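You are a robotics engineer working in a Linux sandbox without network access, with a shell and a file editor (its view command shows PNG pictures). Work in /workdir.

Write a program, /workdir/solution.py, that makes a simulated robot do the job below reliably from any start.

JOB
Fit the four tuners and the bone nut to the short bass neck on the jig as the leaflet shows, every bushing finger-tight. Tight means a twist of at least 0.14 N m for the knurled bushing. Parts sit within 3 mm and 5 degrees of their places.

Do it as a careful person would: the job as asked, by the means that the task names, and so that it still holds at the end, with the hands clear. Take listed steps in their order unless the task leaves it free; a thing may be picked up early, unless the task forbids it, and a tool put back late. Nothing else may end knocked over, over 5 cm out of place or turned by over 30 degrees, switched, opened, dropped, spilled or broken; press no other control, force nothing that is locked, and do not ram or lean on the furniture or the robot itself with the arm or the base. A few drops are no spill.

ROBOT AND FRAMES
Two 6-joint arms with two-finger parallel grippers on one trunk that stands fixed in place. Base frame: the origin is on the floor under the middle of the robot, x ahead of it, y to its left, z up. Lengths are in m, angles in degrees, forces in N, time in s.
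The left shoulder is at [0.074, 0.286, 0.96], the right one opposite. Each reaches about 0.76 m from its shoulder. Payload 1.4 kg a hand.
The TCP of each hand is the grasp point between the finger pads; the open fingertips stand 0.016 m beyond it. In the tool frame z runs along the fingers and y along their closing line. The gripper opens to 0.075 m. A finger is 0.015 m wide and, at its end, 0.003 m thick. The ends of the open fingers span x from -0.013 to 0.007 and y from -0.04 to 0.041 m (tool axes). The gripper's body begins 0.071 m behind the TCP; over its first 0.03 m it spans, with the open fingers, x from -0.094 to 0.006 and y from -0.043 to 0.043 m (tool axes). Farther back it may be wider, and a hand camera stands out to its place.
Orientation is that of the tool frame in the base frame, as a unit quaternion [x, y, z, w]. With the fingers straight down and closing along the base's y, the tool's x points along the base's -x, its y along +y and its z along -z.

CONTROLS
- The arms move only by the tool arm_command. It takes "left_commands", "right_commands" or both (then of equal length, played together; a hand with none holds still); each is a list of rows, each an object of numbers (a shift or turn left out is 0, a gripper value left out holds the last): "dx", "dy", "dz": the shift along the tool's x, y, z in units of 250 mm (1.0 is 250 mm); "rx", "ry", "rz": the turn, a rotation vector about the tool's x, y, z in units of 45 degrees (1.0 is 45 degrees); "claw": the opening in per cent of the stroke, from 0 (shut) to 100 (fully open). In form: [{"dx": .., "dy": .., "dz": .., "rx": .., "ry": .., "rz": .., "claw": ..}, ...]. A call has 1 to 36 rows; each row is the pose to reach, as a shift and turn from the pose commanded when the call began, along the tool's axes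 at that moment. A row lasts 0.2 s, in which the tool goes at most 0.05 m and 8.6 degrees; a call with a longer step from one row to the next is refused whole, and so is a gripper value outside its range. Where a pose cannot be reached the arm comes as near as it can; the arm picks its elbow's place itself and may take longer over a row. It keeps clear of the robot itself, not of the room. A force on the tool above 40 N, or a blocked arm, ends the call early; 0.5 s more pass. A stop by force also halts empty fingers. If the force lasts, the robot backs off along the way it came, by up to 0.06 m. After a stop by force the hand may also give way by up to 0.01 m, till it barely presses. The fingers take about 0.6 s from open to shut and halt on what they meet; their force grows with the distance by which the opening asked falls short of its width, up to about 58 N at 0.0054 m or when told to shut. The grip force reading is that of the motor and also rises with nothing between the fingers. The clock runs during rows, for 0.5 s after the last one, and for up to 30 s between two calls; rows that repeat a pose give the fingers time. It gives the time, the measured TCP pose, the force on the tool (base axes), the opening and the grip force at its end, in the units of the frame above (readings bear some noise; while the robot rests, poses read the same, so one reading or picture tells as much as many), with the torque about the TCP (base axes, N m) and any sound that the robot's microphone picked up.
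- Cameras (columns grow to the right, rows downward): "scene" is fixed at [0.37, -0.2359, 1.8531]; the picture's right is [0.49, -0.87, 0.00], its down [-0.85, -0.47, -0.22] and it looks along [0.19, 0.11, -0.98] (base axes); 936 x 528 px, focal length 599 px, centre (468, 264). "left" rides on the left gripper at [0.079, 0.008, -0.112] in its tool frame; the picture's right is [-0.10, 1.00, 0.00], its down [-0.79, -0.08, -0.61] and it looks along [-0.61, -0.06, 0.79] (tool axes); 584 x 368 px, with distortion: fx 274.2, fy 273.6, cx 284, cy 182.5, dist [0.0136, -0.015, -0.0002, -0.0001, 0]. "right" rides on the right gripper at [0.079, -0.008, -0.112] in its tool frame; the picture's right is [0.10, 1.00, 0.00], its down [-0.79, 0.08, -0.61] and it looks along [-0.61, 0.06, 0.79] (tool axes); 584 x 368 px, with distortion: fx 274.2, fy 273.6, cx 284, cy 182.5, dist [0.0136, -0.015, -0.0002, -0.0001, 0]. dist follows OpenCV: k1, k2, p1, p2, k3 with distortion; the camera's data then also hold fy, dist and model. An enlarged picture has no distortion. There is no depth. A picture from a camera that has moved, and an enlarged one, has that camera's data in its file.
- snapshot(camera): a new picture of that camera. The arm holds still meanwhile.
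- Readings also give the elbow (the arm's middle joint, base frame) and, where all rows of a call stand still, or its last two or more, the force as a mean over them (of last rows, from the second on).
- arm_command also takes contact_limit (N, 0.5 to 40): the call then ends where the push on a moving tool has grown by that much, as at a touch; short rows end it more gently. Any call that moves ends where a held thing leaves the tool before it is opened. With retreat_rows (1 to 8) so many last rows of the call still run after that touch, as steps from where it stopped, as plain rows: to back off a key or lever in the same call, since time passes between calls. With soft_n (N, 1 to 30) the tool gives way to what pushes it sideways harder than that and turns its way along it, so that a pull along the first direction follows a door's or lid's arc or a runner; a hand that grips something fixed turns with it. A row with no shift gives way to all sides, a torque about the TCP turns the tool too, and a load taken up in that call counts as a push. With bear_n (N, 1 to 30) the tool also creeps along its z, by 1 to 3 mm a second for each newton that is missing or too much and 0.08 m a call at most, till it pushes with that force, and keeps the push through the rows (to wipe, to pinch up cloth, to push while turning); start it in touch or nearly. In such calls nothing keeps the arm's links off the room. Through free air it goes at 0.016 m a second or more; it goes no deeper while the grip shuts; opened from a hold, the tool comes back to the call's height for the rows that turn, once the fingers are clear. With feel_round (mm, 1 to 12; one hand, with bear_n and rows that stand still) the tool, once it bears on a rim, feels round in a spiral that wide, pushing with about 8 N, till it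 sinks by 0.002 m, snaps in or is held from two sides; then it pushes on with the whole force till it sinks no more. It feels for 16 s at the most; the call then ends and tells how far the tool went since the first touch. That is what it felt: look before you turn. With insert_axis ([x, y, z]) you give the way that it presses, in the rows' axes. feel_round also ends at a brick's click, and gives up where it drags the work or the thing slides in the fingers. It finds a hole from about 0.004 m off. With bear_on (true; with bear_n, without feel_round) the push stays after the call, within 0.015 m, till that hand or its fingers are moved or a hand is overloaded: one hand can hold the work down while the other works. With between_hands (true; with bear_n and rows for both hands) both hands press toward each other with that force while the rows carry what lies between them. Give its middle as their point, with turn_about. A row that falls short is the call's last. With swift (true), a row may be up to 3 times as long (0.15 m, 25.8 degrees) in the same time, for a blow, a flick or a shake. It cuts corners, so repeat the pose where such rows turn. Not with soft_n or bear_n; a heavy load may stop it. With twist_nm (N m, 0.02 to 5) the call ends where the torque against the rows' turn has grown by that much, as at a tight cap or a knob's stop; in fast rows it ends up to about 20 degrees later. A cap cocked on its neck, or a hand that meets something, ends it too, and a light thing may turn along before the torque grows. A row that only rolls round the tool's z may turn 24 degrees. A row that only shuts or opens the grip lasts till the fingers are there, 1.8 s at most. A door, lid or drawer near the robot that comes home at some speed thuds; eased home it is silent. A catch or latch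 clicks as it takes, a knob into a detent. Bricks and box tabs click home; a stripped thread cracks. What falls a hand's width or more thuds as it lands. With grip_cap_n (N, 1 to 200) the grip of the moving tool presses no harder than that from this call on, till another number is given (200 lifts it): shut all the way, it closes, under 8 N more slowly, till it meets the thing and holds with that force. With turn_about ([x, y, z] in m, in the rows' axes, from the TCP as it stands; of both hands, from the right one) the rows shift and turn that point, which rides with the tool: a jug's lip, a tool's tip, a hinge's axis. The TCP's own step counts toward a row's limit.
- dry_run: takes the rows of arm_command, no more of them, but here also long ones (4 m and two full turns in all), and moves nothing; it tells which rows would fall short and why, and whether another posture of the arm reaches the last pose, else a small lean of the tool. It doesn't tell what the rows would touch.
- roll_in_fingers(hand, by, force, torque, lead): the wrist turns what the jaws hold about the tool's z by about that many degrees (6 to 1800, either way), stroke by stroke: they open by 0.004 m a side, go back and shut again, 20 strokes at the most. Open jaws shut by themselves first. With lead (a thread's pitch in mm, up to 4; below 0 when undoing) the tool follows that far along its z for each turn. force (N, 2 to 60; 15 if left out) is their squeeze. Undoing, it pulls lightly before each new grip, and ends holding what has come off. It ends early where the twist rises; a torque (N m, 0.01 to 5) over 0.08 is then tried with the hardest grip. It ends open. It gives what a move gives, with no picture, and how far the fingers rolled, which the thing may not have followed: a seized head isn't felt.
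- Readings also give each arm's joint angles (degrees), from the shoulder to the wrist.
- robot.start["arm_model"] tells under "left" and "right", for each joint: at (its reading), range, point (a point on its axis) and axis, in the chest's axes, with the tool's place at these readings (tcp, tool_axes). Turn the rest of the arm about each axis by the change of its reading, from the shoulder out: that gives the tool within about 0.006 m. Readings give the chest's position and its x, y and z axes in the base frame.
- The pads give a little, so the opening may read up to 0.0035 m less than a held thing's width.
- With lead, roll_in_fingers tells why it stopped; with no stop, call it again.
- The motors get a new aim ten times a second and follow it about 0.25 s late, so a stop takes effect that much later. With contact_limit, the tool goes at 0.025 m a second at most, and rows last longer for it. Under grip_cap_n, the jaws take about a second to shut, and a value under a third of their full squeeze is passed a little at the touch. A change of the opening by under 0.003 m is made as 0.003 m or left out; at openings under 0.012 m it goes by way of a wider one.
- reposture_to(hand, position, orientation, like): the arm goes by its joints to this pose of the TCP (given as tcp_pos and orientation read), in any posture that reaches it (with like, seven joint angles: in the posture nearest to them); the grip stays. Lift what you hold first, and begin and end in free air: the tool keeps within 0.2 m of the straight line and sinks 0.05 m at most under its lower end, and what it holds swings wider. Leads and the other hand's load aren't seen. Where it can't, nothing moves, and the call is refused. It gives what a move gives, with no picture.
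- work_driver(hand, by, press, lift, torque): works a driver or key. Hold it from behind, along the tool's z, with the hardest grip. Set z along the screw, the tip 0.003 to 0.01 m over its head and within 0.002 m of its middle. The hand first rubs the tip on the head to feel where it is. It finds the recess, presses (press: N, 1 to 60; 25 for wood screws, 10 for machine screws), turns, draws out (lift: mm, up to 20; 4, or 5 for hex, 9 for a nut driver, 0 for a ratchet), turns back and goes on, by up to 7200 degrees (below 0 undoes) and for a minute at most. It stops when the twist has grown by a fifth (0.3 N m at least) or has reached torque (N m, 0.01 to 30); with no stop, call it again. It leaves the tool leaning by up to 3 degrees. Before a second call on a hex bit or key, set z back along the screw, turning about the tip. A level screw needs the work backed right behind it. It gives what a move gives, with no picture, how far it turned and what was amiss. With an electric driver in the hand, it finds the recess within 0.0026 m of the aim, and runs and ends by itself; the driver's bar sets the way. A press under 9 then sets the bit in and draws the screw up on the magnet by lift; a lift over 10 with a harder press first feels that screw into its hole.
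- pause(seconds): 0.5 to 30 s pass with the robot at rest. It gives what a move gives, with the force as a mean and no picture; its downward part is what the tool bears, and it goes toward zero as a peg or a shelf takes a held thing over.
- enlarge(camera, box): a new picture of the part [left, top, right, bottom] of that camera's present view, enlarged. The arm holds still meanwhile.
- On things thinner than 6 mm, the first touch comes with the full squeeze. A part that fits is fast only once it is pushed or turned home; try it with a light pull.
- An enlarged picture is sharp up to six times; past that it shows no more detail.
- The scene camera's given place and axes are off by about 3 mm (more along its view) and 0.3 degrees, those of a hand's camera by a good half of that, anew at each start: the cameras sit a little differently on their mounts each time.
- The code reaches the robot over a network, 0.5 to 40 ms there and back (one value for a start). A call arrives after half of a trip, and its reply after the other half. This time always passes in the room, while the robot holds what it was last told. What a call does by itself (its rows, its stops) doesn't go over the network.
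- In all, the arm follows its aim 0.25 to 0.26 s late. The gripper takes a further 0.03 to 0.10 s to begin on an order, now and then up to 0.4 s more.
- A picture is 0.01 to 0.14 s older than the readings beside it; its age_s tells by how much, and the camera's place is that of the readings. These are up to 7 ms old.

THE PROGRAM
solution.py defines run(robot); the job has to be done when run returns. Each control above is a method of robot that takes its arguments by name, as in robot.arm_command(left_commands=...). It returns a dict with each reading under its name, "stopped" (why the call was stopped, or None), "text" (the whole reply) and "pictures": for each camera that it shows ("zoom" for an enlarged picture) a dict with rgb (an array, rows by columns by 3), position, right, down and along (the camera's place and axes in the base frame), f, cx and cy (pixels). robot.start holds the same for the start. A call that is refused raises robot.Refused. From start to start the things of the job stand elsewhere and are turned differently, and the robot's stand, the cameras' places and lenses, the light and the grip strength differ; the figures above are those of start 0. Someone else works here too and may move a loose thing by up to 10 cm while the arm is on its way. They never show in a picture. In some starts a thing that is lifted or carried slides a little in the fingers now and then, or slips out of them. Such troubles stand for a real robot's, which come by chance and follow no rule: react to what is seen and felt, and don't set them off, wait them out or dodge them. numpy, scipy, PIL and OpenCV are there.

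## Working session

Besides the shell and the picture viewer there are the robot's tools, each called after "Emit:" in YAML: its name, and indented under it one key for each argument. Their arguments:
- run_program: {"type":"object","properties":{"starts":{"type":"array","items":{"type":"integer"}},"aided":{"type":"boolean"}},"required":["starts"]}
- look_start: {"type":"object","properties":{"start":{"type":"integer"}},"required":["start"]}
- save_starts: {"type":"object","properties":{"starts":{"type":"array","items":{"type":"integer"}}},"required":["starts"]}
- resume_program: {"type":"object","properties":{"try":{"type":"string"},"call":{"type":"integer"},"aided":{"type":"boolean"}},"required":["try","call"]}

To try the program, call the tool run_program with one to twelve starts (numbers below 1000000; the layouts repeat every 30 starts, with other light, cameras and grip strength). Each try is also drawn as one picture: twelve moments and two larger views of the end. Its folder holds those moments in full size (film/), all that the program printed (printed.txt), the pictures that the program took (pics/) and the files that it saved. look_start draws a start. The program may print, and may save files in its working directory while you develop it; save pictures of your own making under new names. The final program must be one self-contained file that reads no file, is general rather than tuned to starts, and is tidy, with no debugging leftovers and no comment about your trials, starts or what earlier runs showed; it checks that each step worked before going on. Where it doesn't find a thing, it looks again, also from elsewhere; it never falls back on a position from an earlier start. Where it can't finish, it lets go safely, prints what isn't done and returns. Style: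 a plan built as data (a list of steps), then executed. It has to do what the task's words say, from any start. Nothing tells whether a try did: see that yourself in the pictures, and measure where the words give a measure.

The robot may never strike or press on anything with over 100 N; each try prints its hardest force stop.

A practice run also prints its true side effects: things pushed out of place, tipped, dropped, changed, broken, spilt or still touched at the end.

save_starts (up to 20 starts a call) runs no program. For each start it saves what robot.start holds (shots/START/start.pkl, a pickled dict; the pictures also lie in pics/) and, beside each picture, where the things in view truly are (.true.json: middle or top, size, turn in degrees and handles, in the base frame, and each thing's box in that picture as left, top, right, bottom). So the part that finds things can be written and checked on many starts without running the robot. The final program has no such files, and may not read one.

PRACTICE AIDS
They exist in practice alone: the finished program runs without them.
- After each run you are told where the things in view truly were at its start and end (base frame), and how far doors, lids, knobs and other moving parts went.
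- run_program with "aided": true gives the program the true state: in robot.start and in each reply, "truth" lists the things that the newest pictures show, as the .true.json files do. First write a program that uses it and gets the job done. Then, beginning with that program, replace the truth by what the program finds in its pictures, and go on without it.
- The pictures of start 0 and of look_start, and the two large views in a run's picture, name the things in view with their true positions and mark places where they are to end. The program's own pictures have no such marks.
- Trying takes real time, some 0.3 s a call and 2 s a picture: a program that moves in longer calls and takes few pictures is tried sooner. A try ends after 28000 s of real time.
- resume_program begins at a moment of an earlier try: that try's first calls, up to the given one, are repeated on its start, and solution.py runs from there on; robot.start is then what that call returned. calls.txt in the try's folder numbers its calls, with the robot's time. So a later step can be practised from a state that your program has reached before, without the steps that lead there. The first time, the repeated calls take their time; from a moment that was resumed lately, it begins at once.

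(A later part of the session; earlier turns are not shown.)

```bash
cd /workdir; cat src/40_cell.py src/50_grips.py
```

```text
# ---------------------------------------------------------------- the bench and what is on it

WORK_AREA = np.array([(0.28, -0.68), (0.80, 0.66)])

# For each kind: how many there are, the height of its top, the hues in which it stands out,
# the headings to try, and the share of its edges that has to be seen.
SEARCH = {
    "jig": (1, 22, [(-1, 0, 0)], range(-12, 13, 3), 0.5),
    "neck": (1, 24, [(0.8, 0.55, -0.3)], range(-42, 43, 3), 0.5),
    "rest": (1, 6, [(-0.6, -0.6, -0.4)], range(-45, 46, 3), 0.5),
    "tuner": (4, 12, [(-0.3, 0.2, 0.9)], range(0, 360, 10), 0.5),
    "nut": (1, NUT_HIGH, [(0, 0.4, 0.9)], range(0, 180, 10), 0.5),
    "bushing": (4, BUSHING_HIGH, [(0.6, 0.3, -0.75), (0.35, 0, -1), (0.7, 0.7, 0)], [0], 0.6),
    "washer": (4, WASHER_THICK, [(-0.6, -0.4, -0.1)], [0], 0.5),
}


def hand_pose(place, yaw, lean):
    """A hand with a level closing line whose fingers lean from straight down toward a heading."""
    return shift(*place) @ turn("z", yaw) @ turn("y", 180 - lean)


class Cell:
    """The robot with its arms, the loose things, and those that have been fitted."""

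    def __init__(self, robot):
        self.robot, self.arms = robot, [Arm(robot, "left"), Arm(robot, "right")]
        self.loose, self.fitted, self.walls, self.scene = [], {}, [], None

    @property
    def things(self):
        return self.loose + list(self.fitted.values())

    @property
    def jig(self):
        return self.fitted["jig", 0]

    def loose_part(self, kind, goal):
        parts = [part for part in self.loose if part.kind == kind]
        if not parts:
            raise Setback(f"no loose {kind} is to be seen")
        return min(parts, key=lambda part: np.linalg.norm(part.place - goal[:3, 3]))

    def relief(self, margin, without=None):
        return Relief([thing for thing in self.things + self.walls if thing is not without], margin)

    # ---- from above

    def enlarged(self, left, top, width, height):
        reply = self.robot.enlarge(camera="scene", box=[left, top, left + width, top + height])
        return reply["pictures"]["zoom"]

    def panorama(self):
        """The whole view of the scene camera, three times as sharp."""
        self.scene = self.scene or View(self.robot.snapshot(camera="scene")["pictures"]["scene"])
        width, height = (self.scene.size // 3).tolist()
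        tiles = [[self.enlarged(j * width, i * height, width, height) for j in range(3)] for i in range(3)]
        return View(dict(tiles[0][0], rgb=np.vstack([np.hstack([t["rgb"] for t in row]) for row in tiles])))

    def close_up(self, place):
        size = self.scene.size // 6
        corner = np.clip(self.scene.project(place) - size / 2, 0, self.scene.size - size).astype(int)
        return View(self.enlarged(*corner.tolist(), *size.tolist()))

    def find(self, view, kind, count, region=WORK_AREA):
        """The loose things of a kind that a picture shows, apart from those that are known."""
        _, top, hues, yaws, least = SEARCH[kind]
        model = Thing("tuner from above" if kind == "tuner" else kind, standing(0, 0))
        taken = Relief([t for t in self.things if (kind, t.kind) != ("washer", "rest")], 0.005)
        free_turn = len(yaws) > 1
        span = 0.6 * DEG * (yaws[1] - yaws[0]) if free_turn else 0
        found = []
        for hue in hues:
            poses = [(pose, score) for pose, score in likely_poses(view, model, top, hue, yaws, region)
                     if taken.headroom(np.array([(*pose[:2, 3], BENCH + MM)])) > 0]
            for pose, score in poses[:2 * count + 2]:
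                thing = Thing(model.kind, pose)
                moves = grid(thing.place, np.eye(3), (0.003, 0.003, 0, 0, 0, span), (MM, MM, 0, 0, 0, span / 3))
                fit = best_fit([view], [thing], self.things + [GROUND], thing.place,
                               spread(5, 0, 0, 5 * free_turn), moves, 1.5, 2)
                if fit.quality > least:
                    found.append((score * fit.quality, Thing(kind, fit.move @ pose)))
        chosen = []
        for _, thing in sorted(found, key=lambda entry: -entry[0]):
            if len(chosen) < count and all(np.linalg.norm(thing.place - t.place) > 0.018 for t in chosen):
                chosen.append(thing)
        return chosen

    def seated_washers(self, view, rest):
        """The washers that lie in their seats on the rest's ridge."""
        seats = [Thing("washer", rest.pose @ shift(0, -SEAT_PITCH * MM * i, RIDGE * MM)) for i in range(4)]
        fits = [Fit([view], [seat], [rest, GROUND], seat.place, spread(1.5, 0, 0, 0), (2, 1.5)) for seat in seats]
        return [seat.moved(fit.move) for seat, fit in zip(seats, fits) if fit.quality > 0.3]

    def survey(self):
        """Finds all loose things anew, with the arms out of the way."""
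        for arm in self.arms:
            self.park(arm)
        view, self.loose = self.panorama(), []
        for kind, (count, *_) in SEARCH.items():
            count -= sum(thing.kind == kind for thing in self.things)
            found = self.find(view, kind, count) if count > 0 else []
            if kind == "rest" and found:
                found += self.seated_washers(view, found[0])
            if kind != "jig":
                self.loose += found
            elif found:
                self.fitted["jig", 0] = found[0]
            elif count:
                raise Setback("the jig is not to be seen")
        if not self.walls:
            rightmost = min(thing.skin()[:, 1].min() for thing in self.things)
            self.walls = [Thing("rear", self.jig.pose), Thing("side", standing(self.jig.place[0], rightmost - 0.05))]

    # ---- from the hands

    def hand_view(self, arm):
        view = View(self.robot.snapshot(camera=arm.name)["pictures"][arm.name])
        if arm.mount is None:
            tool = chain(arm.side, arm.q)[0]
            fingers = hand_parts(tool, arm.width)
            moves = grid(tool[:3, 3], view.pose[:3, :3], (0.004, 0.004, 0, 0, 0, 0), (MM,) * 6)
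            fit = best_fit([view], fingers, [], view.pose[:3, 3], spread(1.2, 1.2, 0.15, 0.15), moves)
            arm.mount = inverse(tool) @ inverse(fit.move) @ view.pose
        return view

    def look(self, arm, anchors=None):
        """Learns where a hand is from what its camera shows of the anchors (of all things, if none are named)."""
        view = self.hand_view(arm)
        view.pose, slope, doubt = arm.eye()
        eye, axes = view.pose[:3, 3], view.pose[:3, :3]
        hand = hand_parts(arm.pose(), arm.width) + [arm.held] * bool(arm.held) + [GROUND]
        sight = np.sqrt(np.trace(doubt[3:, 3:]) / 3 + np.trace(doubt[:3, :3]) / 3 / 0.15 ** 2)
        for span in (min(4 * sight, 7.2 * DEG), 7.2 * DEG):
            moves = grid(eye, axes, (0, 0, 0, span, span, 0.6 * span), np.array([0, 0, 0, 0.6, 0.6, 1.5]) * DEG)
            fit = best_fit([view], self.things, hand, eye, doubt + np.diag(spread(2, 2, 0.5, 0.5) ** 2), moves, 2.5)
            if fit.quality > 0.38:
                break
            if arm.held and fit.count < 150:
                return view
        else:
            raise Setback(f"the {arm.name} camera does not show what it should")
        anchors = anchors or self.things
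        others = [thing.moved(fit.move) for thing in self.things if thing not in anchors]
        fit = Fit([view], anchors, others + hand, eye, spread(10, 10, 3, 3), (3, 1.5), fit.move)
        arm.learn(slope, gap(inverse(fit.move) @ view.pose, view.pose), fit.information)
        view.pose = arm.pose() @ arm.mount
        return view

    def refit(self, arm, views, things, sigma, least=0.3):
        """Corrects the pose of some things that move as one, and tells what share of their edges is seen."""
        others = [t for t in self.things if t not in things] + hand_parts(arm.pose(), arm.width) + [GROUND]
        pivot = apply(arm.pose(), PAD) if arm.held in things else things[0].skin().mean(0)
        fit = best_fit(views, things, others, pivot, sigma, scatter(pivot, sigma))
        if fit.quality > least:
            for thing in things:
                thing.pose = fit.move @ thing.pose
            if arm.held in things:
                arm.grip = inverse(arm.pose()) @ arm.held.pose
        return fit.quality

    # ---- getting about

    @staticmethod
    def waypoints(arm, start, end):
        """Postures that keep a wide swing from bulging out: folded up, or on the straight line."""
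        if min(start[0], end[0]) < FOLDED[0] + 10 < max(start[0], end[0]):
            return [np.r_[max(start[0], end[0]), FOLDED[1:]]]
        if abs(start[0] - end[0]) < 20:
            return []
        middle = arm.pose((start + end) / 2)
        middle[:3, 3] = (arm.pose(start) + arm.pose(end))[:3, 3] / 2
        return [np.clip(arm.solve(middle), *LIMITS)]

    def travel(self, arm, goal, **options):
        """Takes an arm to a posture, no higher over the things than it must go."""
        relief, points = self.relief(0.012), hand_skin(STROKE)
        if arm.held:
            points = np.vstack([points, apply(inverse(arm.pose()), arm.held.skin())])
        heights = [arm.pose(q)[2, 3] for q in (arm.q, goal)]
        for level in min(heights) + np.arange(0, 0.2, 0.015):
            ends = [np.clip(arm.lifted(q, max(level - z, 0)), *LIMITS) for q, z in zip((arm.q, goal), heights)]
            path = [ends[0], *self.waypoints(arm, *ends), ends[1]]
            postures = np.concatenate([np.linspace(a, b, 20) for a, b in zip(path, path[1:])])
            if all(relief.headroom(apply(arm.pose(q), points)) > 0.012 for q in postures):
                return arm.follow(path + [goal], **options)
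        raise Setback(f"the {arm.name} arm has no clear way")

    def park(self, arm):
        if arm.aim is None:
            arm.reposture(FOLDED)
        elif np.abs(arm.q - FOLDED).max() > 5:
            self.travel(arm, FOLDED)

    def take_turn(self, arm):
        """Parks the other arm; an arm that has not worked yet first looks round to learn its errors."""
        self.park(self.arms[arm is self.arms[0]])
        if arm.mount is not None:
            return True
        toward = apply(self.jig.pose, (-0.1, -0.25 - 0.15 * arm.side, 0)) - shoulder(arm.side)
        bearing = np.arctan2(toward[1], toward[0]) / DEG
        for radius, height, yaw, lean in ((0.38, 0.15, 0, 5), (0.46, 0.14, 30, 30), (0.5, 0.13, -25, 40)):
            place = apply(standing(*shoulder(arm.side)[:2], bearing), (radius, 0, height))
            self.travel(arm, arm.solve(hand_pose(place, bearing + yaw, lean)), width=STROKE, hold=4)
            self.look(arm)
# ---------------------------------------------------------------- choosing how to take a part

YAW_STEP = 6
YAWS, LEANS = np.arange(0, 360, YAW_STEP), np.arange(0, 70, 4)


def pinch(yaw, lean, corner, back=0.0):
    """The hand's pose in a part's frame, with the pads on its upright axis, or back from it."""
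    height = corner + 4 * (np.sin(lean * DEG) + np.cos(lean * DEG))
    return turn("z", yaw) @ hand_pose((-back * MM, 0, height * MM), 0, lean) @ shift(*-PAD)


@dataclasses.dataclass
class Hold:
    """A way to hold a part; lengths are in mm."""
    width: float            # between the pads
    opening: float          # of the fingers on their way to it
    release: float          # of the fingers as they leave it in its place; 0 if it cannot be fitted so
    force: float            # of the grip
    corners: tuple = ()     # heights of the fingers' lowest corner above its base
    tilt: float = 0.0       # how far it may lean when it is fitted
    yaws: tuple = tuple(YAWS)
    backs: tuple = (0.0,)   # how far the pads may stay back from its axis

    @property
    def squares(self):
        """Whether the pads meet flat faces, and so turn the part square to them."""
        return len(self.yaws) < len(YAWS)

    @property
    def grips(self):
        return np.array(list(itertools.product(LEANS, self.corners, self.backs)))


HOLDS = {
    "tuner": [Hold(11.8, 34, 30, 40, (20, 25))],
    "washer": [Hold(24.0, 50, 36, 20, (-3.5,), 16), Hold(24.0, 44, 36, 20, (0.6,), 16)],
    "bushing": [Hold(20.3, 40, 34, 20, (2.0,), 12)],
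    "nut": [Hold(4.8, 24, 18, 30, (5.7, 7.0), 12, (0, 180)), Hold(38.0, 52, 0, 20, (1.2,), 0, (90, 270), (0, 4, 5))],
}
MASS = {"tuner": 0.06, "neck": 0.42}
PERIOD = {"tuner": 360, "nut": 180}


def strain(q):
    """The cost of a posture near the joints' limits."""
    if room(q) < 1:
        return np.inf
    margins = np.minimum(q - LIMITS[0], LIMITS[1] - q)
    return np.sum((1 - margins / np.array([15, 15, 24, 15, 20, 15])).clip(0) ** 2 * 4)


@dataclasses.dataclass
class Leg:
    """One carry: the grip in the part's frame, where the part goes, and how much it then leans."""
    cost: float
    arm: Arm = None
    hold: Hold = None
    grip: np.ndarray = None
    goal: np.ndarray = None
    tilt: float = 0.0
    last: bool = True


class Planner:
    """Finds a grip with which an arm can take a part and fit it, or else a place to set it down first."""

    def __init__(self, cell, part):
        self.cell, self.part = cell, part
        self.reliefs = [cell.relief(margin, part) for margin in (0.002, 0.006, 0.012)]
        self.alike = range(0, len(YAWS), PERIOD.get(part.kind, YAW_STEP) // YAW_STEP)

    def costs(self, arm, pose, hold, opening):
        """The cost of each heading and grip of the hand for the part at that pose."""
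        costs = np.full((len(YAWS), len(hold.grips)), np.inf)
        if np.linalg.norm((pose[:3, 3] - shoulder(arm.side))[:2]) > 0.77:
            return costs
        opened, closed = hand_skin(opening * MM), hand_skin(hold.width * MM)
        for yaw, (j, (lean, corner, back)) in itertools.product(hold.yaws, enumerate(hold.grips)):
            hand = pose @ pinch(yaw, lean, corner, back)
            if room(joints_for(arm.side, hand)) > -10:
                cost = strain(arm.solve(hand, 1))
                if cost < np.inf:
                    points = apply(hand, opened)
                    tight = [relief.headroom(points) < 0.5 * MM for relief in self.reliefs]
                    blocked = tight[0] or self.reliefs[0].headroom(apply(hand, closed)) < 0.5 * MM
                    cost += np.inf if blocked else 1.5 * tight[1] + 0.4 * tight[2]
                costs[yaw // YAW_STEP, j] = cost + 0.01 * lean + 0.1 * (corner - hold.corners[0] + back)
        return costs

    @staticmethod
    def pair(start, end, hold, tilt):
        """For each turn of the part between two tables: the least cost, and the entries that give it."""
        lean, corner, back = np.abs(hold.grips[:, None] - hold.grips).T
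        change = np.where((lean <= tilt) & (corner + back == 0), 1.5 * lean / max(tilt, 1), np.inf)
        best = []
        for turned in range(len(YAWS)):
            total = start[:, :, None] + change + np.roll(end, -turned, 0)[:, None]
            best.append((total.min(), *np.unravel_index(total.argmin(), total.shape)))
        return best

    def spots(self, *arms):
        """Free places on the bench, the likeliest for a handover between those arms first."""
        jig = self.cell.jig.place
        x, y = np.meshgrid(np.arange(-0.265, -0.07, 0.01) + jig[0], np.arange(-0.4, jig[1] + 0.13, 0.01))
        places = np.stack([x.ravel(), y.ravel(), np.full(x.size, BENCH)], 1)
        relief = self.reliefs[0]
        free = MM * cv2.distanceTransform(np.uint8(relief.heights == 0), cv2.DIST_L2, 3)[tuple(relief.cells(places).T)]
        rank = 0.1 * np.linalg.norm(places - self.part.place, axis=1) - free.clip(0, 0.045) + 9 * (free < 0.022)
        for arm in arms:
            rank += (np.linalg.norm((places - shoulder(arm.side))[:, :2], axis=1) - 0.48).clip(0)
        for _ in range(8):
            place = places[rank.argmin()]
            rank[np.linalg.norm(places - place, axis=1) < 0.05] = 99
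            yield standing(*place[:2])

    def direct(self, goal, hold, takes):
        """The best carry straight to the goal."""
        best = Leg(np.inf)
        for arm, take in zip(self.cell.arms, takes):
            pairs = self.pair(take, self.costs(arm, goal, hold, hold.release), hold, hold.tilt)
            for turned in self.alike:
                cost, i, j, k = pairs[turned]
                if cost < best.cost:
                    best = Leg(cost, arm, hold, pinch(YAWS[i], *hold.grips[j]), goal @ turn("z", YAWS[turned]),
                               hold.grips[k, 0] - hold.grips[j, 0])
        return best

    def staged(self, goal, hold, takes, best):
        """A carry to a place on the bench from which the part can be fitted, if that beats the best so far."""
        arms, then = self.cell.arms, [other for other in HOLDS[self.part.kind] if other.release][-1]
        fits = [self.costs(arm, goal, then, then.release) for arm in arms]
        first, second = (int(np.argmin([table.min() for table in tables])) for tables in (takes, fits))
        least = takes[first].min() + fits[second].min() + 3.0
        for spot in self.spots(arms[first], arms[second]):
            if best.cost <= least + 1.2:
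                break
            down, up = self.costs(arms[first], spot, hold, hold.opening), self.costs(arms[second], spot, then, then.opening)
            back = np.array(self.pair(fits[second], up, then, then.tilt))[:, 0]
            for turned, (cost, i, j, _) in enumerate(self.pair(takes[first], down, hold, 0)):
                cost += np.roll(back, -turned)[self.alike].min() + 3.0
                pose = spot @ turn("z", YAWS[turned])
                if cost < best.cost and self.reliefs[1].headroom(Thing(self.part.kind, pose).skin()) > -MM:
                    best = Leg(cost, arms[first], hold, pinch(YAWS[i], *hold.grips[j]), pose, 0, False)
        return best

    def leg(self, goal):
        """The next carry that brings the part toward its goal."""
        for hold in HOLDS[self.part.kind]:
            takes = [self.costs(arm, self.part.pose, hold, hold.opening) for arm in self.cell.arms]
            best = self.direct(goal, hold, takes) if hold.release else Leg(np.inf)
            if best.cost > 4.2:
                best = self.staged(goal, hold, takes, best)
            if best.cost < np.inf:
                return best
        raise Setback(f"no arm can take the {self.part.kind} where it has to go")
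```

```bash
cd /workdir; cat src/60_moves.py src/65_neck.py
```

```text
# ---------------------------------------------------------------- taking and placing

HOVER = 0.006


def locate(cell, arm, part):
    """Corrects a loose part's pose from the hand's camera; a washer on the rest goes with the rest."""
    rest = [t for t in cell.loose if t.kind == "rest" or (t.kind == "washer" and t.place[2] > BENCH + 0.01)]
    sigma = spread(3, 0, 0, 1 if part in rest else 4 * (part.kind in PERIOD))
    return cell.refit(arm, [cell.look(arm)], rest if part in rest else [part], sigma) > 0.3


def shut(arm, hold):
    """Closes the fingers and tells whether they are as far apart as the part is wide."""
    arm.fingers(max(hold.width - 7, 0) * MM, 6, grip_cap_n=hold.force)
    return -3.5 < arm.width / MM - hold.width < 1.5


def take(cell, part, leg):
    """Closes the fingers on a loose part and lifts it."""
    arm, grip = leg.arm, leg.grip

    def above(height):
        return arm.lifted(arm.solve(part.pose @ grip), height)

    cell.travel(arm, above(0.045), width=leg.hold.opening * MM)
    if not locate(cell, arm, part):
        raise Setback(f"the {part.kind} is not where it was")
    arm.settle(arm.pose(above(0.045)), spread(2.5, 10, 2, 2))
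    arm.rise(apply(part.pose @ grip, PAD)[2] + 0.004 - apply(arm.pose(), PAD)[2])
    locate(cell, arm, part)
    if arm.settle(part.pose @ grip, spread(1.2, 0.9, 1.5, 1.5)) == TRIMS:
        raise Setback(f"the hand does not get to the {part.kind}")
    if not shut(arm, leg.hold):
        raise Setback(f"the fingers missed the {part.kind}")
    if leg.hold.squares:
        part.pose = motion(np.r_[0, 0, 0, np.cross((part.pose @ grip)[:3, 1], arm.pose()[:3, 1])], part.place) @ part.pose
    cell.loose.remove(part)
    arm.hold(part, MASS.get(part.kind, 0.0))
    arm.rise(0.02)


def inspect(cell, arm, anchors=None):
    """Looks where the hand is, and how the part sits in it."""
    part = arm.held
    if not arm.holding():
        raise Setback(f"the {part.kind} has slipped out of the fingers")
    views, sigma = [cell.look(arm, anchors)], spread(1, 2, 2, 3 * (part.kind == "tuner"))
    if cell.refit(arm, views, [part], sigma) < 0.3:
        cell.refit(arm, views, [part], 3 * sigma, 0.45)


def hand_for(arm, leg, height, lead=0.0):
    """The hand's pose that has the held part that high over its goal, and further out by lead."""
    across = (leg.goal @ leg.grip)[:3, 1]
    outward = (leg.goal[:3, 3] - shoulder(arm.side)) * [1, 1, 0]
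    move = np.r_[lead * outward / np.linalg.norm(outward) + [0, 0, height], -leg.tilt * DEG * across]
    return motion(move, leg.goal[:3, 3]) @ leg.goal @ inverse(arm.grip)


def over_goal(arm, leg):
    return arm.held.place[2] - leg.goal[2, 3]


def line_up(cell, arm, leg, entry, tolerance, lead=0.0):
    """Looks and trims till a press will take the held part through its place's entry, that high over the goal."""
    for wider in (1, 1.2, 1.4, 1.6):
        inspect(cell, arm, list(cell.fitted.values()))
        if not arm.settle(hand_for(arm, leg, entry, lead), wider * tolerance, arm.grip[:3, 3], HOVER):
            return


def insert(cell, arm, leg, entry, depth, tolerance, leads=(0.3, -0.7, 1.3, -1.7, 2.3, -2.7)):
    """Carries the held part over its place and presses it in through the entry, by that depth."""
    cell.travel(arm, arm.lifted(arm.solve(hand_for(arm, leg, entry)), 0.024))
    for lead in leads:
        line_up(cell, arm, leg, entry, tolerance, lead * MM)
        arm.press(over_goal(arm, leg) - entry + depth, 0.004)
        inspect(cell, arm, list(cell.fitted.values()))
        if over_goal(arm, leg) < entry - 0.55 * depth:
            return
        arm.rise(0.008)
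    raise Setback(f"the {arm.held.kind} does not go into its place")


def let_go(arm, width):
    arm.load = NO_LOAD
    arm.send([arm.aim_for(arm.q, 0)], hold=1)
    arm.fingers(width * MM)
    part, arm.held = arm.held, None
    return part


def leave_fitted(cell, leg, index, pose, height):
    """Lets go of the held part in its place and lifts the hand off it."""
    part = let_go(leg.arm, leg.hold.release)
    part.pose, cell.fitted[part.kind, index] = pose, part
    leg.arm.rise(height)


def confirm(cell, arm, key, sigma):
    """Looks whether a part that has been let go sits in its place; if not, it counts as lost."""
    part = cell.fitted.pop(key)
    place = part.pose
    quality = cell.refit(arm, [cell.look(arm, list(cell.fitted.values()))], [part], sigma)
    off = gap(part.pose, place)
    if quality < 0.35 or np.linalg.norm(off[:3]) > 0.003 or np.linalg.norm(off[3:]) > 3 * DEG:
        raise Setback(f"the {part.kind} does not sit in its place")
    part.pose, cell.fitted[key] = place, part


def set_down(cell, arm, goal):
    """Puts the held part down, upright, at a free place."""
    cell.travel(arm, arm.lifted(arm.solve(goal @ inverse(arm.grip)), 0.02))
    with contextlib.suppress(Setback):
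        inspect(cell, arm)
    arm.settle(goal @ inverse(arm.grip), spread(2, 15, 2, 4), arm.grip[:3, 3], 0.015, 4)
    arm.press(arm.held.place[2] - goal[2, 3], 0.002)
    part = let_go(arm, arm.width / MM + 16)
    part.pose = standing(*part.place[:2], heading(part.pose), goal[2, 3] - BENCH)
    cell.loose.append(part)
    arm.rise(0.035)


def fetch(cell, kind, goal):
    """Has an arm take a loose part of that kind, in a grip with which it can be fitted at the goal."""
    part = cell.loose_part(kind, goal)
    for _ in range(4):
        leg = Planner(cell, part).leg(goal)
        if not cell.take_turn(leg.arm):
            leg = Planner(cell, part).leg(goal)
            cell.take_turn(leg.arm)
        take(cell, part, leg)
        if leg.last:
            return leg.arm, leg
        set_down(cell, leg.arm, leg.goal)
    raise Setback(f"no grip was found for the {kind}")


def on_post(cell, index, height):
    return cell.jig.pose @ shift(0, -PITCH * MM * index, height * MM)


def fit_tuner(cell, index):
    arm, leg = fetch(cell, "tuner", on_post(cell, index, BOARD))
    insert(cell, arm, leg, (RIM - BOARD) * MM, (RIM - BOARD) * MM, spread(0.75, 3.5, 1.5, 1.2))
    leave_fitted(cell, leg, index, leg.goal, 0.04)
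    confirm(cell, arm, ("tuner", index), spread(1, 1, 1, 2))
# ---------------------------------------------------------------- the neck

NECK_MIDDLE = np.array([NECK_AXIS - 1, -297.0, 16.0]) * MM
HEAD_MIDDLE = np.array([0.0, -1.5 * PITCH, HEAD_BACK]) * MM
OVER_TIPS, OVER_THREADS = ((BOARD + top - CORK_TOP - HEAD_BACK) * MM for top in (POST_TOP, THREAD_TOP))


def neck_pinch(y, cant, lean):
    """The hand's pose on the neck, in its frame, and the width between the pads (mm).

    The closing line is canted, so that the far pad bears on the fretboard's edge and the near
    pad under the round back; the hand leans along the neck.
    """
    c, s = np.cos(cant * DEG), np.sin(cant * DEG)
    width = half_width(y) * c + (FRETBOARD - SLOT_FLOOR) * s + np.hypot(half_width(y) * c, 22 * s)
    edge = shift((NECK_AXIS + half_width(y)) * MM, y * MM, FRETBOARD * MM) @ turn("y", -cant)
    depth = 6 + 0.4 * max(0, 20 - cant)
    return edge @ shift(-width / 2 * MM) @ pinch(np.copysign(90, lean), abs(lean), -depth), width


def neck_over(seat, height, roll=0.0, pitch=0.0):
    """The neck with its head that high over the seat, and rolled and pitched about the head."""
    return seat @ shift(*HEAD_MIDDLE) @ shift(z=height) @ turn("y", -roll) @ turn("x", pitch) @ shift(*-HEAD_MIDDLE)


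def neck_leg(cell, neck, seat):
    """The best grip for the neck; where the arm falls short, the neck is carried rolled a little."""
    around, own = cell.relief(0.003, neck), Relief([neck], 0.004)
    best = Leg(np.inf)
    for arm, y, cant, lean in itertools.product(cell.arms, range(-330, -265, 15), range(0, 29, 2), range(-45, 50, 10)):
        grip, width = neck_pinch(y, cant, lean)
        hand, skin = neck.pose @ grip, hand_skin(round(width + 10) * MM)
        cost = ((y - NECK_MIDDLE[1] / MM) / 30) ** 2 + (cant / 22) ** 2 + (lean / 50) ** 2
        if cost > best.cost or room(joints_for(arm.side, hand)) < -10:
            continue
        if around.headroom(apply(hand, skin)) < MM or own.headroom(apply(hand, skin[skin[:, 2] < -0.05])) < MM:
            continue
        cost += strain(arm.solve(hand, 1)) + strain(arm.solve(shift(z=0.07) @ hand, 1))
        for roll in range(0, 15, 2):
            hands = [neck_over(seat, height, roll) @ grip for height in (OVER_TIPS + 0.01, OVER_THREADS * (roll > 2))]
            total = cost + (roll / 6) ** 2 + sum(strain(arm.solve(hand, 1)) for hand in hands) / 2
            if total < best.cost and around.headroom(apply(hands[1], skin)) > MM:
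                best = Leg(total, arm, Hold(width - 0.5, width + 12, width + 14, 200), grip, seat, roll)
    if best.cost == np.inf:
        raise Setback("no arm can take the neck to the jig")
    return best


def take_neck(cell, neck, leg):
    arm, inward = leg.arm, leg.grip[:3, 2] * [1, 0, 1]

    def short_of_grip(distance):
        return neck.pose @ shift(*(-distance * inward / np.linalg.norm(inward))) @ leg.grip

    cell.travel(arm, arm.solve(short_of_grip(0.05)), width=leg.hold.opening * MM)
    if cell.refit(arm, [cell.look(arm)], [neck], spread(1, 0, 0, 0.2)) < 0.3:
        raise Setback("the neck is not where it was")
    arm.line(short_of_grip(0.025))
    arm.settle(short_of_grip(0.025), spread(2, 3, 2, 2))
    arm.line(short_of_grip(0.003))
    cell.look(arm)
    arm.settle(short_of_grip(0), spread(1.5, 1, 1.5, 1.2))
    arm.fingers(0, 6, grip_cap_n=200)
    if abs(arm.width / MM - leg.hold.width + 1) > 4:
        raise Setback("the fingers missed the neck")
    cell.loose.remove(neck)
    arm.hold(neck, MASS["neck"], NECK_MIDDLE)


def inspect_neck(cell, arm, sigma=spread(1, 1.5, 1, 0.4)):
    """Looks how the neck lies in the fingers, and tells how high its head is over its seat."""
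    views = [cell.look(arm), cell.close_up(apply(arm.held.pose, HEAD_MIDDLE))]
    if cell.refit(arm, views, [arm.held], sigma) < 0.3:
        raise Setback("the neck is not seen in the fingers")
    return apply(arm.held.pose, HEAD_MIDDLE)[2] - BENCH - (CORK_TOP + HEAD_BACK) * MM


def thread_neck(cell, arm, leg):
    """Starts the head's holes on the four posts."""
    for _ in range(4):
        for wider in (1, 1.1, 1.2, 1.4, 1.6):
            inspect_neck(cell, arm)
            entry = neck_over(leg.goal, OVER_TIPS, leg.tilt, 1.0) @ inverse(arm.grip)
            if not arm.settle(entry, wider * spread(0.9, 5, 1.5, 0.5), apply(arm.grip, HEAD_MIDDLE), 0.01, 5):
                break
        arm.press(apply(arm.held.pose, HEAD_MIDDLE)[2] - apply(entry @ arm.grip, HEAD_MIDDLE)[2] + 0.013)
        if inspect_neck(cell, arm) < OVER_TIPS - 0.005:
            return
        arm.rise(0.02)
    raise Setback("the neck does not go over the posts")


def leave_neck(arm, leg):
    """Opens the fingers and draws them off the neck the way they came."""
    inward = arm.pose()[:3, 2] * [1, 0, 1]
    let_go(arm, leg.hold.release)
    arm.line(shift(*(-0.05 * inward / np.linalg.norm(inward))) @ arm.pose())


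def fit_neck(cell, _):
    seat = cell.jig.pose @ shift(z=CORK_TOP * MM)
    neck = cell.loose_part("neck", seat)
    leg = neck_leg(cell, neck, seat)
    if not cell.take_turn(leg.arm):
        leg = neck_leg(cell, neck, seat)
        cell.take_turn(leg.arm)
    arm, lying = leg.arm, neck.pose
    take_neck(cell, neck, leg)
    for height in (0.025, CORK_TOP * MM + OVER_TIPS + 0.02):
        arm.line(shift(z=height) @ lying @ inverse(arm.grip))
        inspect_neck(cell, arm, spread(2, 3, 3, 1))
    arm.line(neck_over(seat, OVER_TIPS + 0.022, leg.tilt, 1.0) @ inverse(arm.grip))
    thread_neck(cell, arm, leg)
    if leg.tilt <= 2:
        arm.rise(-inspect_neck(cell, arm), pace=0.2)
        inspect_neck(cell, arm)
    leave_neck(arm, leg)
    neck.pose, cell.fitted["neck", 0] = seat, neck
    with contextlib.suppress(Setback):
        cell.look(arm)
```

```bash
cd /workdir; cat src/70_rings.py src/90_plan.py; cat dev/dbg.py dev/e11.py dev/mock.py
```

```text
# ---------------------------------------------------------------- washers, bushings and the nut

FACE, TIPS, THREADS = CORK_TOP + HEAD_FACE, BOARD + POST_TOP, BOARD + THREAD_TOP
BUSHING_START, BUSHING_HOME = THREADS - 2.5, FACE + WASHER_THICK
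KNURL, TIGHT = HOLDS["bushing"][0], 0.14


def thread_on(cell, kind, index, height):
    """Takes a ring and lowers it over a post, down to that height."""
    arm, leg = fetch(cell, kind, on_post(cell, index, height))
    insert(cell, arm, leg, (TIPS - height) * MM, 0.006, spread(0.9, 3.5, 2.5, 4))
    arm.settle(hand_for(arm, leg, (THREADS - height) * MM), spread(0.7, 4, 3, 5), arm.grip[:3, 3], 0.004, 3)
    arm.press(over_goal(arm, leg), 0.002)
    return leg


def fit_washer(cell, index):
    leg = thread_on(cell, "washer", index, FACE + 5)
    leave_fitted(cell, leg, index, on_post(cell, index, FACE), 0.03)
    confirm(cell, leg.arm, ("washer", index), spread(0.3, 4, 1, 0))


def fit_bushing(cell, index):
    leg = thread_on(cell, "bushing", index, BUSHING_START)
    leave_fitted(cell, leg, index, on_post(cell, index, BUSHING_START), 0.025)
    confirm(cell, leg.arm, ("bushing", index), spread(0.3, 4, 1, 0))


def sweep(cell, arm, bushing):
    """The lean and the headings of the widest clockwise swing round a bushing; it has to begin at ease."""
    costs = np.roll(Planner(cell, bushing).costs(arm, bushing.pose, KNURL, KNURL.release), len(YAWS) // 2, 0)
    swings = [(0, 0, 0, 0)]
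    for (lean, *_), column in zip(KNURL.grips, costs.T):
        for free, run in itertools.groupby(zip(YAWS[::-1] - 180, column[::-1]), lambda entry: entry[1] < 3.5):
            run = np.array(list(itertools.dropwhile(lambda entry: entry[1] > 2.7, run)))
            if free and len(run):
                swings.append((len(run) - run[:, 1].mean(), lean, run[0, 0], run[-1, 0]))
    return max(swings)


class Spanner:
    """Turns a bushing stroke by stroke, with the leaning hand swinging round the post."""

    SHORT = 5

    def __init__(self, cell, index):
        self.cell, self.bushing, self.trim = cell, cell.fitted["bushing", index], np.zeros(3)
        self.home = on_post(cell, index, BUSHING_HOME)
        swings = {arm: sweep(cell, arm, self.bushing) for arm in cell.arms}
        self.arm = max(swings, key=swings.get)
        _, lean, first, last = swings[self.arm]
        self.angle = first - last
        if self.angle < 30:
            raise Setback("no arm has room to turn the bushing")
        self.grips = [pinch(yaw, lean, KNURL.corners[0]) for yaw in np.linspace(first, last, int(self.angle / 7.2) + 2)]

    @property
    def height(self):
        """How high the bushing stands over the washer."""
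        return self.bushing.place[2] - self.home[2, 3]

    def look(self):
        anchors = [thing for thing in self.cell.fitted.values() if thing is not self.bushing]
        view = self.cell.look(self.arm, anchors)
        others = anchors + hand_parts(self.arm.pose(), self.arm.width) + [GROUND]
        guesses = [Thing("bushing", shift(z=z) @ self.home) for z in np.arange(0, 0.0075, MM)]
        fits = {guess: Fit([view], [guess], others, guess.place, spread(0.3, 2, 0.3, 0), (3, 1.5)) for guess in guesses}
        best = max(fits, key=lambda guess: fits[guess].quality)
        if fits[best].quality > 0.35:
            self.bushing.pose = shift(z=best.moved(fits[best].move).place[2] - self.home[2, 3]) @ self.home

    def swing(self, grips, trim=(0, 0, 0), **options):
        self.arm.follow([self.arm.solve(shift(*trim) @ self.bushing.pose @ grip) for grip in grips], **options)

    def straddle(self):
        """Lowers the open fingers round the bushing, in the middle of the swing."""
        arm, grip = self.arm, self.grips[len(self.grips) // 2]
        self.cell.take_turn(arm)
        self.cell.travel(arm, arm.lifted(arm.solve(self.bushing.pose @ grip), 0.028), width=KNURL.release * MM)
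        self.look()
        arm.settle(shift(z=0.028) @ self.bushing.pose @ grip, spread(2.5, 10, 2, 3))
        arm.rise(apply(self.bushing.pose @ grip, PAD)[2] + 0.002 - apply(arm.pose(), PAD)[2])

    def swing_back(self):
        """Opens and goes back to the first grip; each miss there trims the swings that follow."""
        turns = [np.linalg.norm(gap(self.bushing.pose @ grip, self.arm.pose())[3:]) for grip in self.grips]
        grips = self.grips[max(np.argmin(turns) - 1, 0)::-1]
        for _ in range(5):
            self.swing(grips, self.trim, width=KNURL.release * MM, wait=2)
            self.look()
            miss = self.arm.miss(self.bushing.pose @ self.grips[0], PAD)[0][:3]
            near = np.abs(miss).max() < 0.003
            self.trim = np.clip(self.trim + (0.4 if near else 0.8) * miss, -0.01, 0.01)
            if near:
                return
            grips = self.grips[1:3] + self.grips[3::-1]
        raise Setback("the fingers do not get round the bushing")

    def stroke(self, force, length=None):
        """Swings clockwise with that grip; tells the twist felt at the end, or None if the fingers came off."""
        self.swing_back()
        width = (KNURL.width - 7 if force else KNURL.release) * MM
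        try:
            self.swing(self.grips[1:length], width=width, wait=3, grip_cap_n=force or KNURL.force)
        except Halt:
            return None
        if force and self.arm.width < (KNURL.width - 3.5) * MM:
            return None
        return self.arm.moment[2] + np.cross(self.arm.pose()[:3, 3] - self.bushing.place, self.arm.force)[2]

    def is_tight(self, idle):
        """Short strokes with the hardest grip, till the bushing has twice borne the twist or runs freely."""
        twists = []
        while len(twists) < 8:
            twist = self.stroke(200, self.SHORT)
            twists.append(0.6 * TIGHT if twist is None else twist - idle)
            if sum(twist > 1.2 * TIGHT for twist in twists) == 2 or max(twists) < 0.5 * TIGHT:
                break
        return sum(twist > 1.2 * TIGHT for twist in twists) == 2


def tighten(cell, index):
    """Runs a bushing down with long, light strokes and makes it tight with short, hard ones."""
    spanner = Spanner(cell, index)
    spanner.straddle()
    idle, tight = spanner.stroke(0, spanner.SHORT) or 0.0, False
    for _ in range(6 + int(3000 / spanner.angle)):
        free = spanner.stroke(KNURL.force) is not None
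        spanner.bushing.pose = shift(z=-min(spanner.angle / 360 * MM, max(spanner.height, 0))) @ spanner.bushing.pose
        tight = (spanner.height < 0.3 * MM or not free) and spanner.is_tight(idle)
        if tight:
            break
    spanner.arm.fingers(KNURL.release * MM)
    spanner.arm.rise(0.028)
    spanner.arm.find_aim()
    spanner.look()
    if not tight or spanner.height > 1.2 * MM:
        raise Setback("the bushing is not tight on its washer")


def nut_from_above(cell):
    """The nut as the scene camera shows it in or at its slot, measured from the neck."""
    for arm in cell.arms:
        cell.park(arm)
    nut, neck = cell.fitted["nut", 0], cell.fitted["neck", 0]
    view, others = cell.close_up(nut.place), [t for t in cell.things if t not in (nut, neck)] + [GROUND]
    view.pose = inverse(Fit([view], [neck], others + [nut], nut.place, spread(2, 0, 0, 0.5), (10, 6, 3, 2)).move) @ view.pose
    moves = grid(nut.place, nut.pose[:3, :3], (0.012, 0.004, 0, 0, 0, 0), (0.5 * MM,) * 6)
    fit = best_fit([view], [nut], others + [neck], nut.place, spread(6, 0, 0, 2), moves, 2.5)
    return nut.moved(fit.move) if fit.quality > 0.3 else None


def fit_nut(cell, _):
    slot = cell.fitted["neck", 0].pose @ shift(NECK_AXIS * MM, SLOT * MM, SLOT_FLOOR * MM)
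    depth, tolerance = (FRETBOARD - SLOT_FLOOR) * MM, np.array([1.0 * MM, 0.4 * MM, 3.5 * MM, 2 * DEG, 2 * DEG, DEG])
    for _ in range(3):
        arm, leg = fetch(cell, "nut", slot)
        insert(cell, arm, leg, depth, depth, tolerance, [2.0] * 6)
        leave_fitted(cell, leg, 0, leg.goal, 0.02)
        nut = nut_from_above(cell)
        if nut and (np.abs(nut.place - slot[:3, 3])[:2] < (1.9 * MM, 1.3 * MM)).all():
            return
        del cell.fitted["nut", 0]
        if not nut:
            break
        cell.loose.append(nut)
    raise Setback("the nut does not sit in its place")
# ---------------------------------------------------------------- the plan

Step = collections.namedtuple("Step", "name action index")
POSTS = range(4)
PLAN = ([Step(f"tuner {i + 1} in its pocket", fit_tuner, i) for i in POSTS]
        + [Step("the neck over the posts", fit_neck, 0)]
        + [Step(f"washer {i + 1} on its post", fit_washer, i) for i in POSTS]
        + [step for i in POSTS for step in (Step(f"bushing {i + 1} on its post", fit_bushing, i),
                                            Step(f"bushing {i + 1} tight", tighten, i))]
        + [Step("the nut in its slot", fit_nut, 0)])
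TRIES = 5


def stand_down(cell, arm):
    """Frees a hand after a setback: what it still holds goes back where it came from."""
    if arm.aim is not None and arm.holding():
        set_down(cell, arm, arm.taken_from)
    elif arm.aim is not None and np.abs(arm.q - FOLDED).max() > 5:
        let_go(arm, min(arm.width / MM + 12, STROKE / MM))
        arm.rise(0.05)
    if arm.aim is not None:
        arm.find_aim()
    cell.park(arm)


def carry_out(cell, step):
    """Does a step; after each setback the hands are freed and everything is looked for anew."""
    for attempt in range(TRIES):
        try:
            if attempt or not cell.fitted:
                for arm in cell.arms:
                    stand_down(cell, arm)
                cell.survey()
            step.action(cell, step.index)
            return True
        except (Setback, cell.robot.Refused) as trouble:
            print(f"{step.name}: {trouble}")
    return False


def run(robot):
    cell = Cell(robot)
    left = list(itertools.dropwhile(lambda step: carry_out(cell, step), PLAN))
    for arm in cell.arms:
        with contextlib.suppress(Setback, robot.Refused):
            stand_down(cell, arm)
    print("Not done: " + "; ".join(step.name for step in left) if left else "The job is done.")
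import pickle, time, copy, os, traceback
np.set_printoptions(linewidth=200, suppress=True, precision=1)
LOG = []
class Spy:
    def __init__(s, robot):
        s.r, s.n, s.t, s.truth, s.start, s.Refused, s.last = robot, 0, 0.0, None, robot.start, robot.Refused, robot.start
    def __getattr__(s, name):
        def call(**k):
            s.n += 1
            r = getattr(s.r, name)(**k)
            if "time_s" in r: s.t = r["time_s"]; s.last = r
            if r.get("truth"): s.truth = r["truth"]
            t = r.get("text", "")
            if r.get("stopped") or "sound" in t.lower() or "heard" in t.lower():
                P("  !", r.get("stopped"), [l for l in t.split("\n") if "sound" in l.lower() or "heard" in l.lower()])
            return r
        return call
SPY = None
def P(*a):
    print("[%d %.0fs]" % (SPY.n, SPY.t), *a, flush=True, file=OUT)
OUT = None
def six(g): return np.r_[g[:3] / MM, g[3:] / DEG]
def pack(view):
    return dict(jpg=cv2.imencode(".jpg", view.rgb, [1, 95])[1], pose=view.pose.copy(), focal=view.focal, centre=view.centre, bend=view.bend)
def state(cell):
    ids = {id(t): k for k, t in cell.fitted.items()}
    return dict(loose=[(t.kind, t.pose.copy()) for t in cell.loose], fitted={k: t.pose.copy() for k, t in cell.fitted.items()},
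        walls=[(t.kind, t.pose.copy()) for t in cell.walls],
        arms=[dict({k: copy.deepcopy(v) for k, v in a.__dict__.items() if k not in ("robot", "held")}, held=a.held and a.held.kind) for a in cell.arms])
def restore(cell, st):
    cell.loose = [Thing(*t) for t in st["loose"]]; cell.walls = [Thing(*t) for t in st["walls"]]
    cell.fitted = {k: Thing(k[0], p) for k, p in st["fitted"].items()}
    for a, d in zip(cell.arms, st["arms"]):
        a.__dict__.update(copy.deepcopy(d)); a.adrift = d.get("adrift", False)
        if a.held: a.held = Thing(a.held, a.pose() @ a.grip)
def note(cell, tag, arm=None, view=None, **k):
    LOG.append(dict(tag=tag, n=SPY.n, t=SPY.t, arm=arm and arm.name, view=view and pack(view), state=state(cell), truth=SPY.truth, **k))
SENDS = []
def dump(): pickle.dump(LOG, open("log.pkl", "wb")); pickle.dump(SENDS, open("sends.pkl", "wb"))
_send = Arm.send
def send(self, aims, width=None, hold=2, pace=1.0, **k):
    import sys
    d = dict(n=SPY.n + 1, side=self.side, q0=self.q.copy(), aim0=self.aim.copy(), aims=np.array(aims), load=self.load, held=self.held and self.held.kind, by=[sys._getframe(i).f_code.co_name for i in (1, 2, 3)], bias=self.bias.copy(), pace=pace, hold=hold)
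    try: _send(self, aims, width, hold, pace, **k)
    except Halt:
        P("  HALT", SPY.last["text"].replace("\n", " | ")[:int(os.environ.get("HL", 260))]); raise
    SENDS.append(dict(d, q1=self.q.copy(), width=self.width, force=SPY.last[self.name + "_ft_force"], moment=SPY.last[self.name + "_moment"]))
Arm.send = send
def resume(robot, table):
    """table: [(run, call)]; picks the entry whose joint readings match the start."""
    cell = begin(robot)
    if os.getcwd().startswith("/tmp/mock"): return None
    import glob
    best = None
    for run, n in table:
        L = pickle.load(open(glob.glob("/workdir/runs/%s*/log.pkl" % run)[0], "rb")); e = [e for e in L if e["n"] == n][-1]
        d = max(np.abs(d["q"] - a.q).max() for d, a in zip(e["state"]["arms"], cell.arms)) + abs(e["t"] - robot.start["time_s"])
        if best is None or d < best[0]: best = d, run, n, e
    d, run, n, e = best
    restore(cell, e.get("after", e["state"])); SPY.n = n
    for a in cell.arms: a.read(robot.start)
    cell.scene = View(robot.snapshot(camera="scene")["pictures"]["scene"]); SPY.n += 1
    P("resumed", run, n, "off %.2f" % d); return cell
_look, _refit, _close_up, _settle, _learn = Cell.look, Cell.refit, Cell.close_up, Arm.settle, Arm.learn
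_Fit = Fit.__init__
LASTFIT = []
def fit_init(self, *a, **k):
    _Fit(self, *a, **k); LASTFIT[:] = [self]
Fit.__init__ = fit_init
def look(self, arm, *a, **k):
    before, t0, hv = arm.pose() , time.process_time(), self.hand_view
    seen = []
    self.hand_view = lambda arm: seen.append(hv(arm)) or seen[0]
    try:
        view = _look(self, arm, *a, **k)
    finally:
        del self.hand_view
        f = LASTFIT[0]
        P("look", arm.name[0], six(gap(arm.pose(), before)), "q %.2f n %d cpu %.1f" % (f.quality, f.count, time.process_time() - t0))
        note(self, "look", arm, seen[0])
    return view
def refit(self, arm, views, things, *a, **k):
    thing = things[0]; before = thing.pose
    q = _refit(self, arm, views, things, *a, **k)
    P(" refit", thing.kind, six(gap(thing.pose, before)), "q %.2f n %d" % (q, LASTFIT[0].count), "at", (apply(inverse(self.jig.pose), thing.place)) / MM)
    if LOG and LOG[-1]["n"] == SPY.n: LOG[-1]["after"] = state(self)
    return q
def close_up(self, place):
    view = _close_up(self, place); note(self, "zoom", None, view); return view
def settle(self, target, tolerance, point=PAD, hover=None, tries=TRIMS):
    m = self.miss(target, point, hover)[0]
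    n = _settle(self, target, tolerance, point, hover, tries)
    P(" settle", six(m), *(("->", six(self.miss(target, point, hover)[0]), n, "steps", "FAILED" * (n == tries)) if n else ()))
    return n
Cell.look, Cell.refit, Cell.close_up, Arm.settle = look, refit, close_up, settle
def begin(robot):
    global SPY, OUT
    SPY = Spy(robot); OUT = None if os.getcwd().startswith("/tmp/mock") else open("log.txt", "w")
    return Cell(SPY)
_leg, _fingers, _press = Planner.leg, Arm.fingers, Arm.press
def leg(self, goal):
    t0 = time.process_time(); l = _leg(self, goal)
    def d(T): return "%.0f,%.0f y%.0f l%.0f" % (T[0, 3] / MM, T[1, 3] / MM, np.arctan2(-T[0, 1], T[1, 1]) / DEG, 180 - slant(T))
    P("LEG", self.part.kind, l.arm.name, d(self.part.pose @ l.grip), "->", d(l.goal @ l.grip), "w", l.hold.width, "tilt", l.tilt, "last" if l.last else "stage", "cost %.1f cpu %.1f" % (l.cost, time.process_time() - t0))
    return l
def fingers(self, width, *a, **k):
    self.mock_width = MOCKW[0]
    _fingers(self, width, *a, **k); P(" fingers %.1f -> %.1f  %.0f N" % (width / MM, self.width / MM, SPY.last[self.name + "_grip_force"]))
def press(arm, *a, **k):
    b = arm.pose(); _press(arm, *a, **k); P(" press", six(gap(arm.pose(), b)), "of %.1f" % (a[0] / MM), "F", SPY.last[arm.name + "_ft_force"], "part", arm.held and (arm.held.place - [0, 0, BENCH]) / MM)
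MOCKW = [0]
_take = take
def take(cell, part, leg):
    MOCKW[0] = leg.hold.width * MM
    return _take(cell, part, leg)
Planner.leg, Arm.fingers, Arm.press = leg, fingers, press

_neck_leg = neck_leg
def neck_leg(cell, neck, seat):
    t0 = time.process_time(); l = _neck_leg(cell, neck, seat); g = l.grip; MOCKW[0] = l.hold.width * MM
    P("LEG neck", l.arm.name, "y %.0f cant %.0f lean %.0f roll %d width %.1f cost %.1f cpu %.1f" % (apply(g, PAD)[1] / MM, np.arctan2(g[0, 2], -g[2, 2]) / DEG, np.arcsin(g[1, 2]) / DEG, l.tilt, l.hold.width, l.cost, time.process_time() - t0))
    return l
_inspect_neck = inspect_neck
def inspect_neck(cell, arm, *a):
    h = _inspect_neck(cell, arm, *a)
    seat = cell.jig.pose @ shift(z=CORK_TOP * MM) @ shift(*HEAD_MIDDLE)
    P("  head", six(gap(arm.held.pose @ shift(*HEAD_MIDDLE), seat)), "w %.1f" % (arm.width / MM), "F", SPY.last[arm.name + "_ft_force"], "lag", arm.aim - arm.q)
    return h

_stroke, _straddle, _back = Spanner.stroke, Spanner.straddle, Spanner.swing_back
def straddle(self):
    MOCKW[0] = self.arm.mock_width = 0.02
    g = self.grips
    P("SWEEP", self.arm.name, "lean %.0f yaw %.0f..%.0f" % (180 - slant(g[0]), *[np.arctan2(-T[0, 1], T[1, 1]) / DEG for T in (g[0], g[-1])]))
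    _straddle(self)
def swing_back(self):
    n = SPY.n; _back(self); self.m0 = six(self.arm.miss(self.bushing.pose @ self.grips[0], PAD)[0])[:3], (SPY.n - n) // 2
def stroke(self, force, length=None):
    arm = self.arm
    r = _stroke(self, force, length)
    P("STROKE f%d" % force, "short" if length else "long", "w %.1f" % (arm.width / MM), "start", *self.m0, "trim", self.trim / MM, "end", six(arm.miss(self.bushing.pose @ self.grips[:length][-1], PAD)[0])[:3], "h %.1f" % (self.height / MM), "twist", r and "%.2f" % r)
    if os.getcwd().startswith("/tmp/mock") and force == 200 and self.height < 1e-4: return 0.3
    return r
Spanner.stroke, Spanner.straddle, Spanner.swing_back = stroke, straddle, swing_back
_carry_out, _survey, _run = carry_out, Cell.survey, run
def print(*a, flush=False, file=None):
    import builtins
    if file is None and OUT is not None: P("PRINT", *a)
    builtins.print(*a, flush=flush, file=file)
def carry_out(cell, step):
    P("STEP", step.name); note(cell, "step", step=step.name)
    r = _carry_out(cell, step); dump(); return r
def survey(self):
    try: _survey(self)
    finally: P("SURVEY", collections.Counter(t.kind for t in self.loose).most_common())
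Cell.survey = survey
_panorama = Cell.panorama
def panorama(self):
    v = _panorama(self); note(self, "panorama", None, v); return v
Cell.panorama = panorama
_nfa = nut_from_above
def nut_from_above(cell):
    n = _nfa(cell); P("NUT", n and apply(inverse(cell.jig.pose), n.place) / MM, "q %.2f n %d" % (LASTFIT[0].quality, LASTFIT[0].count)); return n
def run_from(cell, first=0, last=None, skip=()):
    try:
        left = list(itertools.dropwhile(lambda step: carry_out(cell, step), [s for s in PLAN[first:last] if s.action not in skip]))
        for arm in cell.arms:
            with contextlib.suppress(Setback, SPY.Refused): stand_down(cell, arm)
        P("LEFT", [s.name for s in left]); note(cell, "end")
    except Exception:
        traceback.print_exc()
    dump()
def run(robot):
    run_from(begin(robot))
def run(robot):
    run_from(begin(robot), skip=(tighten,))
"""Kinematic mock: perfect looks, ideal friction. usage: mock.py start..."""
import sys,pickle,os,numpy as np,time
G={'__name__':'sol'};exec(compile(open('/workdir/solution.py').read(),'/workdir/solution.py','exec'),G)
globals().update({k:v for k,v in G.items() if not k.startswith('__')})
class Robot:
    Refused=RuntimeError
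    def __init__(s,n):
        s.start=pickle.load(open(f'/workdir/shots/{n}/start.pkl','rb'));s.r=dict(s.start,stopped=None,text='');s.aim={};s.t=0;s.n=n
    def put(s,h,q):
        side=1 if h=='right' else -1
        s.r[h+'_joint angles']=np.insert(q,2,0);s.r[h+'_tcp_pos']=chain(side,q)[0][:3,3];s.r['time_s']=s.t
    def reposture_to(s,hand,like,**k):
        s.aim[hand]=np.delete(like,2);s.put(hand,s.aim[hand]);s.t+=2;return dict(s.r)
    def arm_command(s,**k):
        for h in('left','right'):
            rows=k.get(h+'_commands')
            if not rows: continue
            assert len(rows)<=36
            side=1 if h=='right' else -1;T0=chain(side,s.aim[h])[0];q=np.delete(s.r[h+'_joint angles'],2);A=[a for a in CELL[0].arms if a.name==h][0]
            for r in rows:
                T=T0@motion(np.array([r[a] for a in('dx','dy','dz','rx','ry','rz')])*np.repeat([.25,45*DEG],3),np.zeros(3))
                aim=s.aim[h]=joints_for(side,T);s.t+=.2
                for _ in range(2): q=np.clip(q,aim-(A.aim_for(q,1)-q),aim-(A.aim_for(q,-1)-q))
                if 'claw' in r: s.r[h+'_grip_width']=max(r['claw']*.00075,getattr(A,'mock_width',0))
            s.put(h,q)
        s.t+=.5;return dict(s.r)
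    def pause(s,seconds): s.t+=seconds;return dict(s.r)
CELL=[]
def survey(self):
    CELL[:]=[self]
    for a in self.arms: self.park(a)
    if self.walls: return
    L=pickle.load(open(f'/workdir/dev/layouts.pkl','rb'))[self.robot.r.n if hasattr(self.robot.r,'n') else self.robot.n]
    self.loose=[Thing(*t) for t in L if t[0]!='jig'];self.fitted['jig',0]=[Thing(*t) for t in L if t[0]=='jig'][0]
    rightmost=min(t.skin()[:,1].min() for t in self.things)
    self.walls=[Thing('rear',self.jig.pose),Thing('side',standing(self.jig.place[0],rightmost-.05))]
def look(self,arm,*a,**k): arm.mount=np.eye(4)
Cell.survey=survey;Cell.look=look;Cell.refit=lambda *a,**k:0.9;Cell.close_up=lambda *a:None;Spanner.look=lambda s:None;G["nut_from_above"]=lambda c:c.fitted["nut",0]
if os.path.exists('/workdir/dev/mock_extra.py'): exec(open('/workdir/dev/mock_extra.py').read())
os.makedirs('/tmp/mock',exist_ok=True);os.chdir('/tmp/mock')
for n in sys.argv[1:]:
    t0=time.time();R=Robot(int(n));G['run'](R);print('mock',n,'sim %.0f s, cpu %.0f s'%(R.t,time.time()-t0))
```

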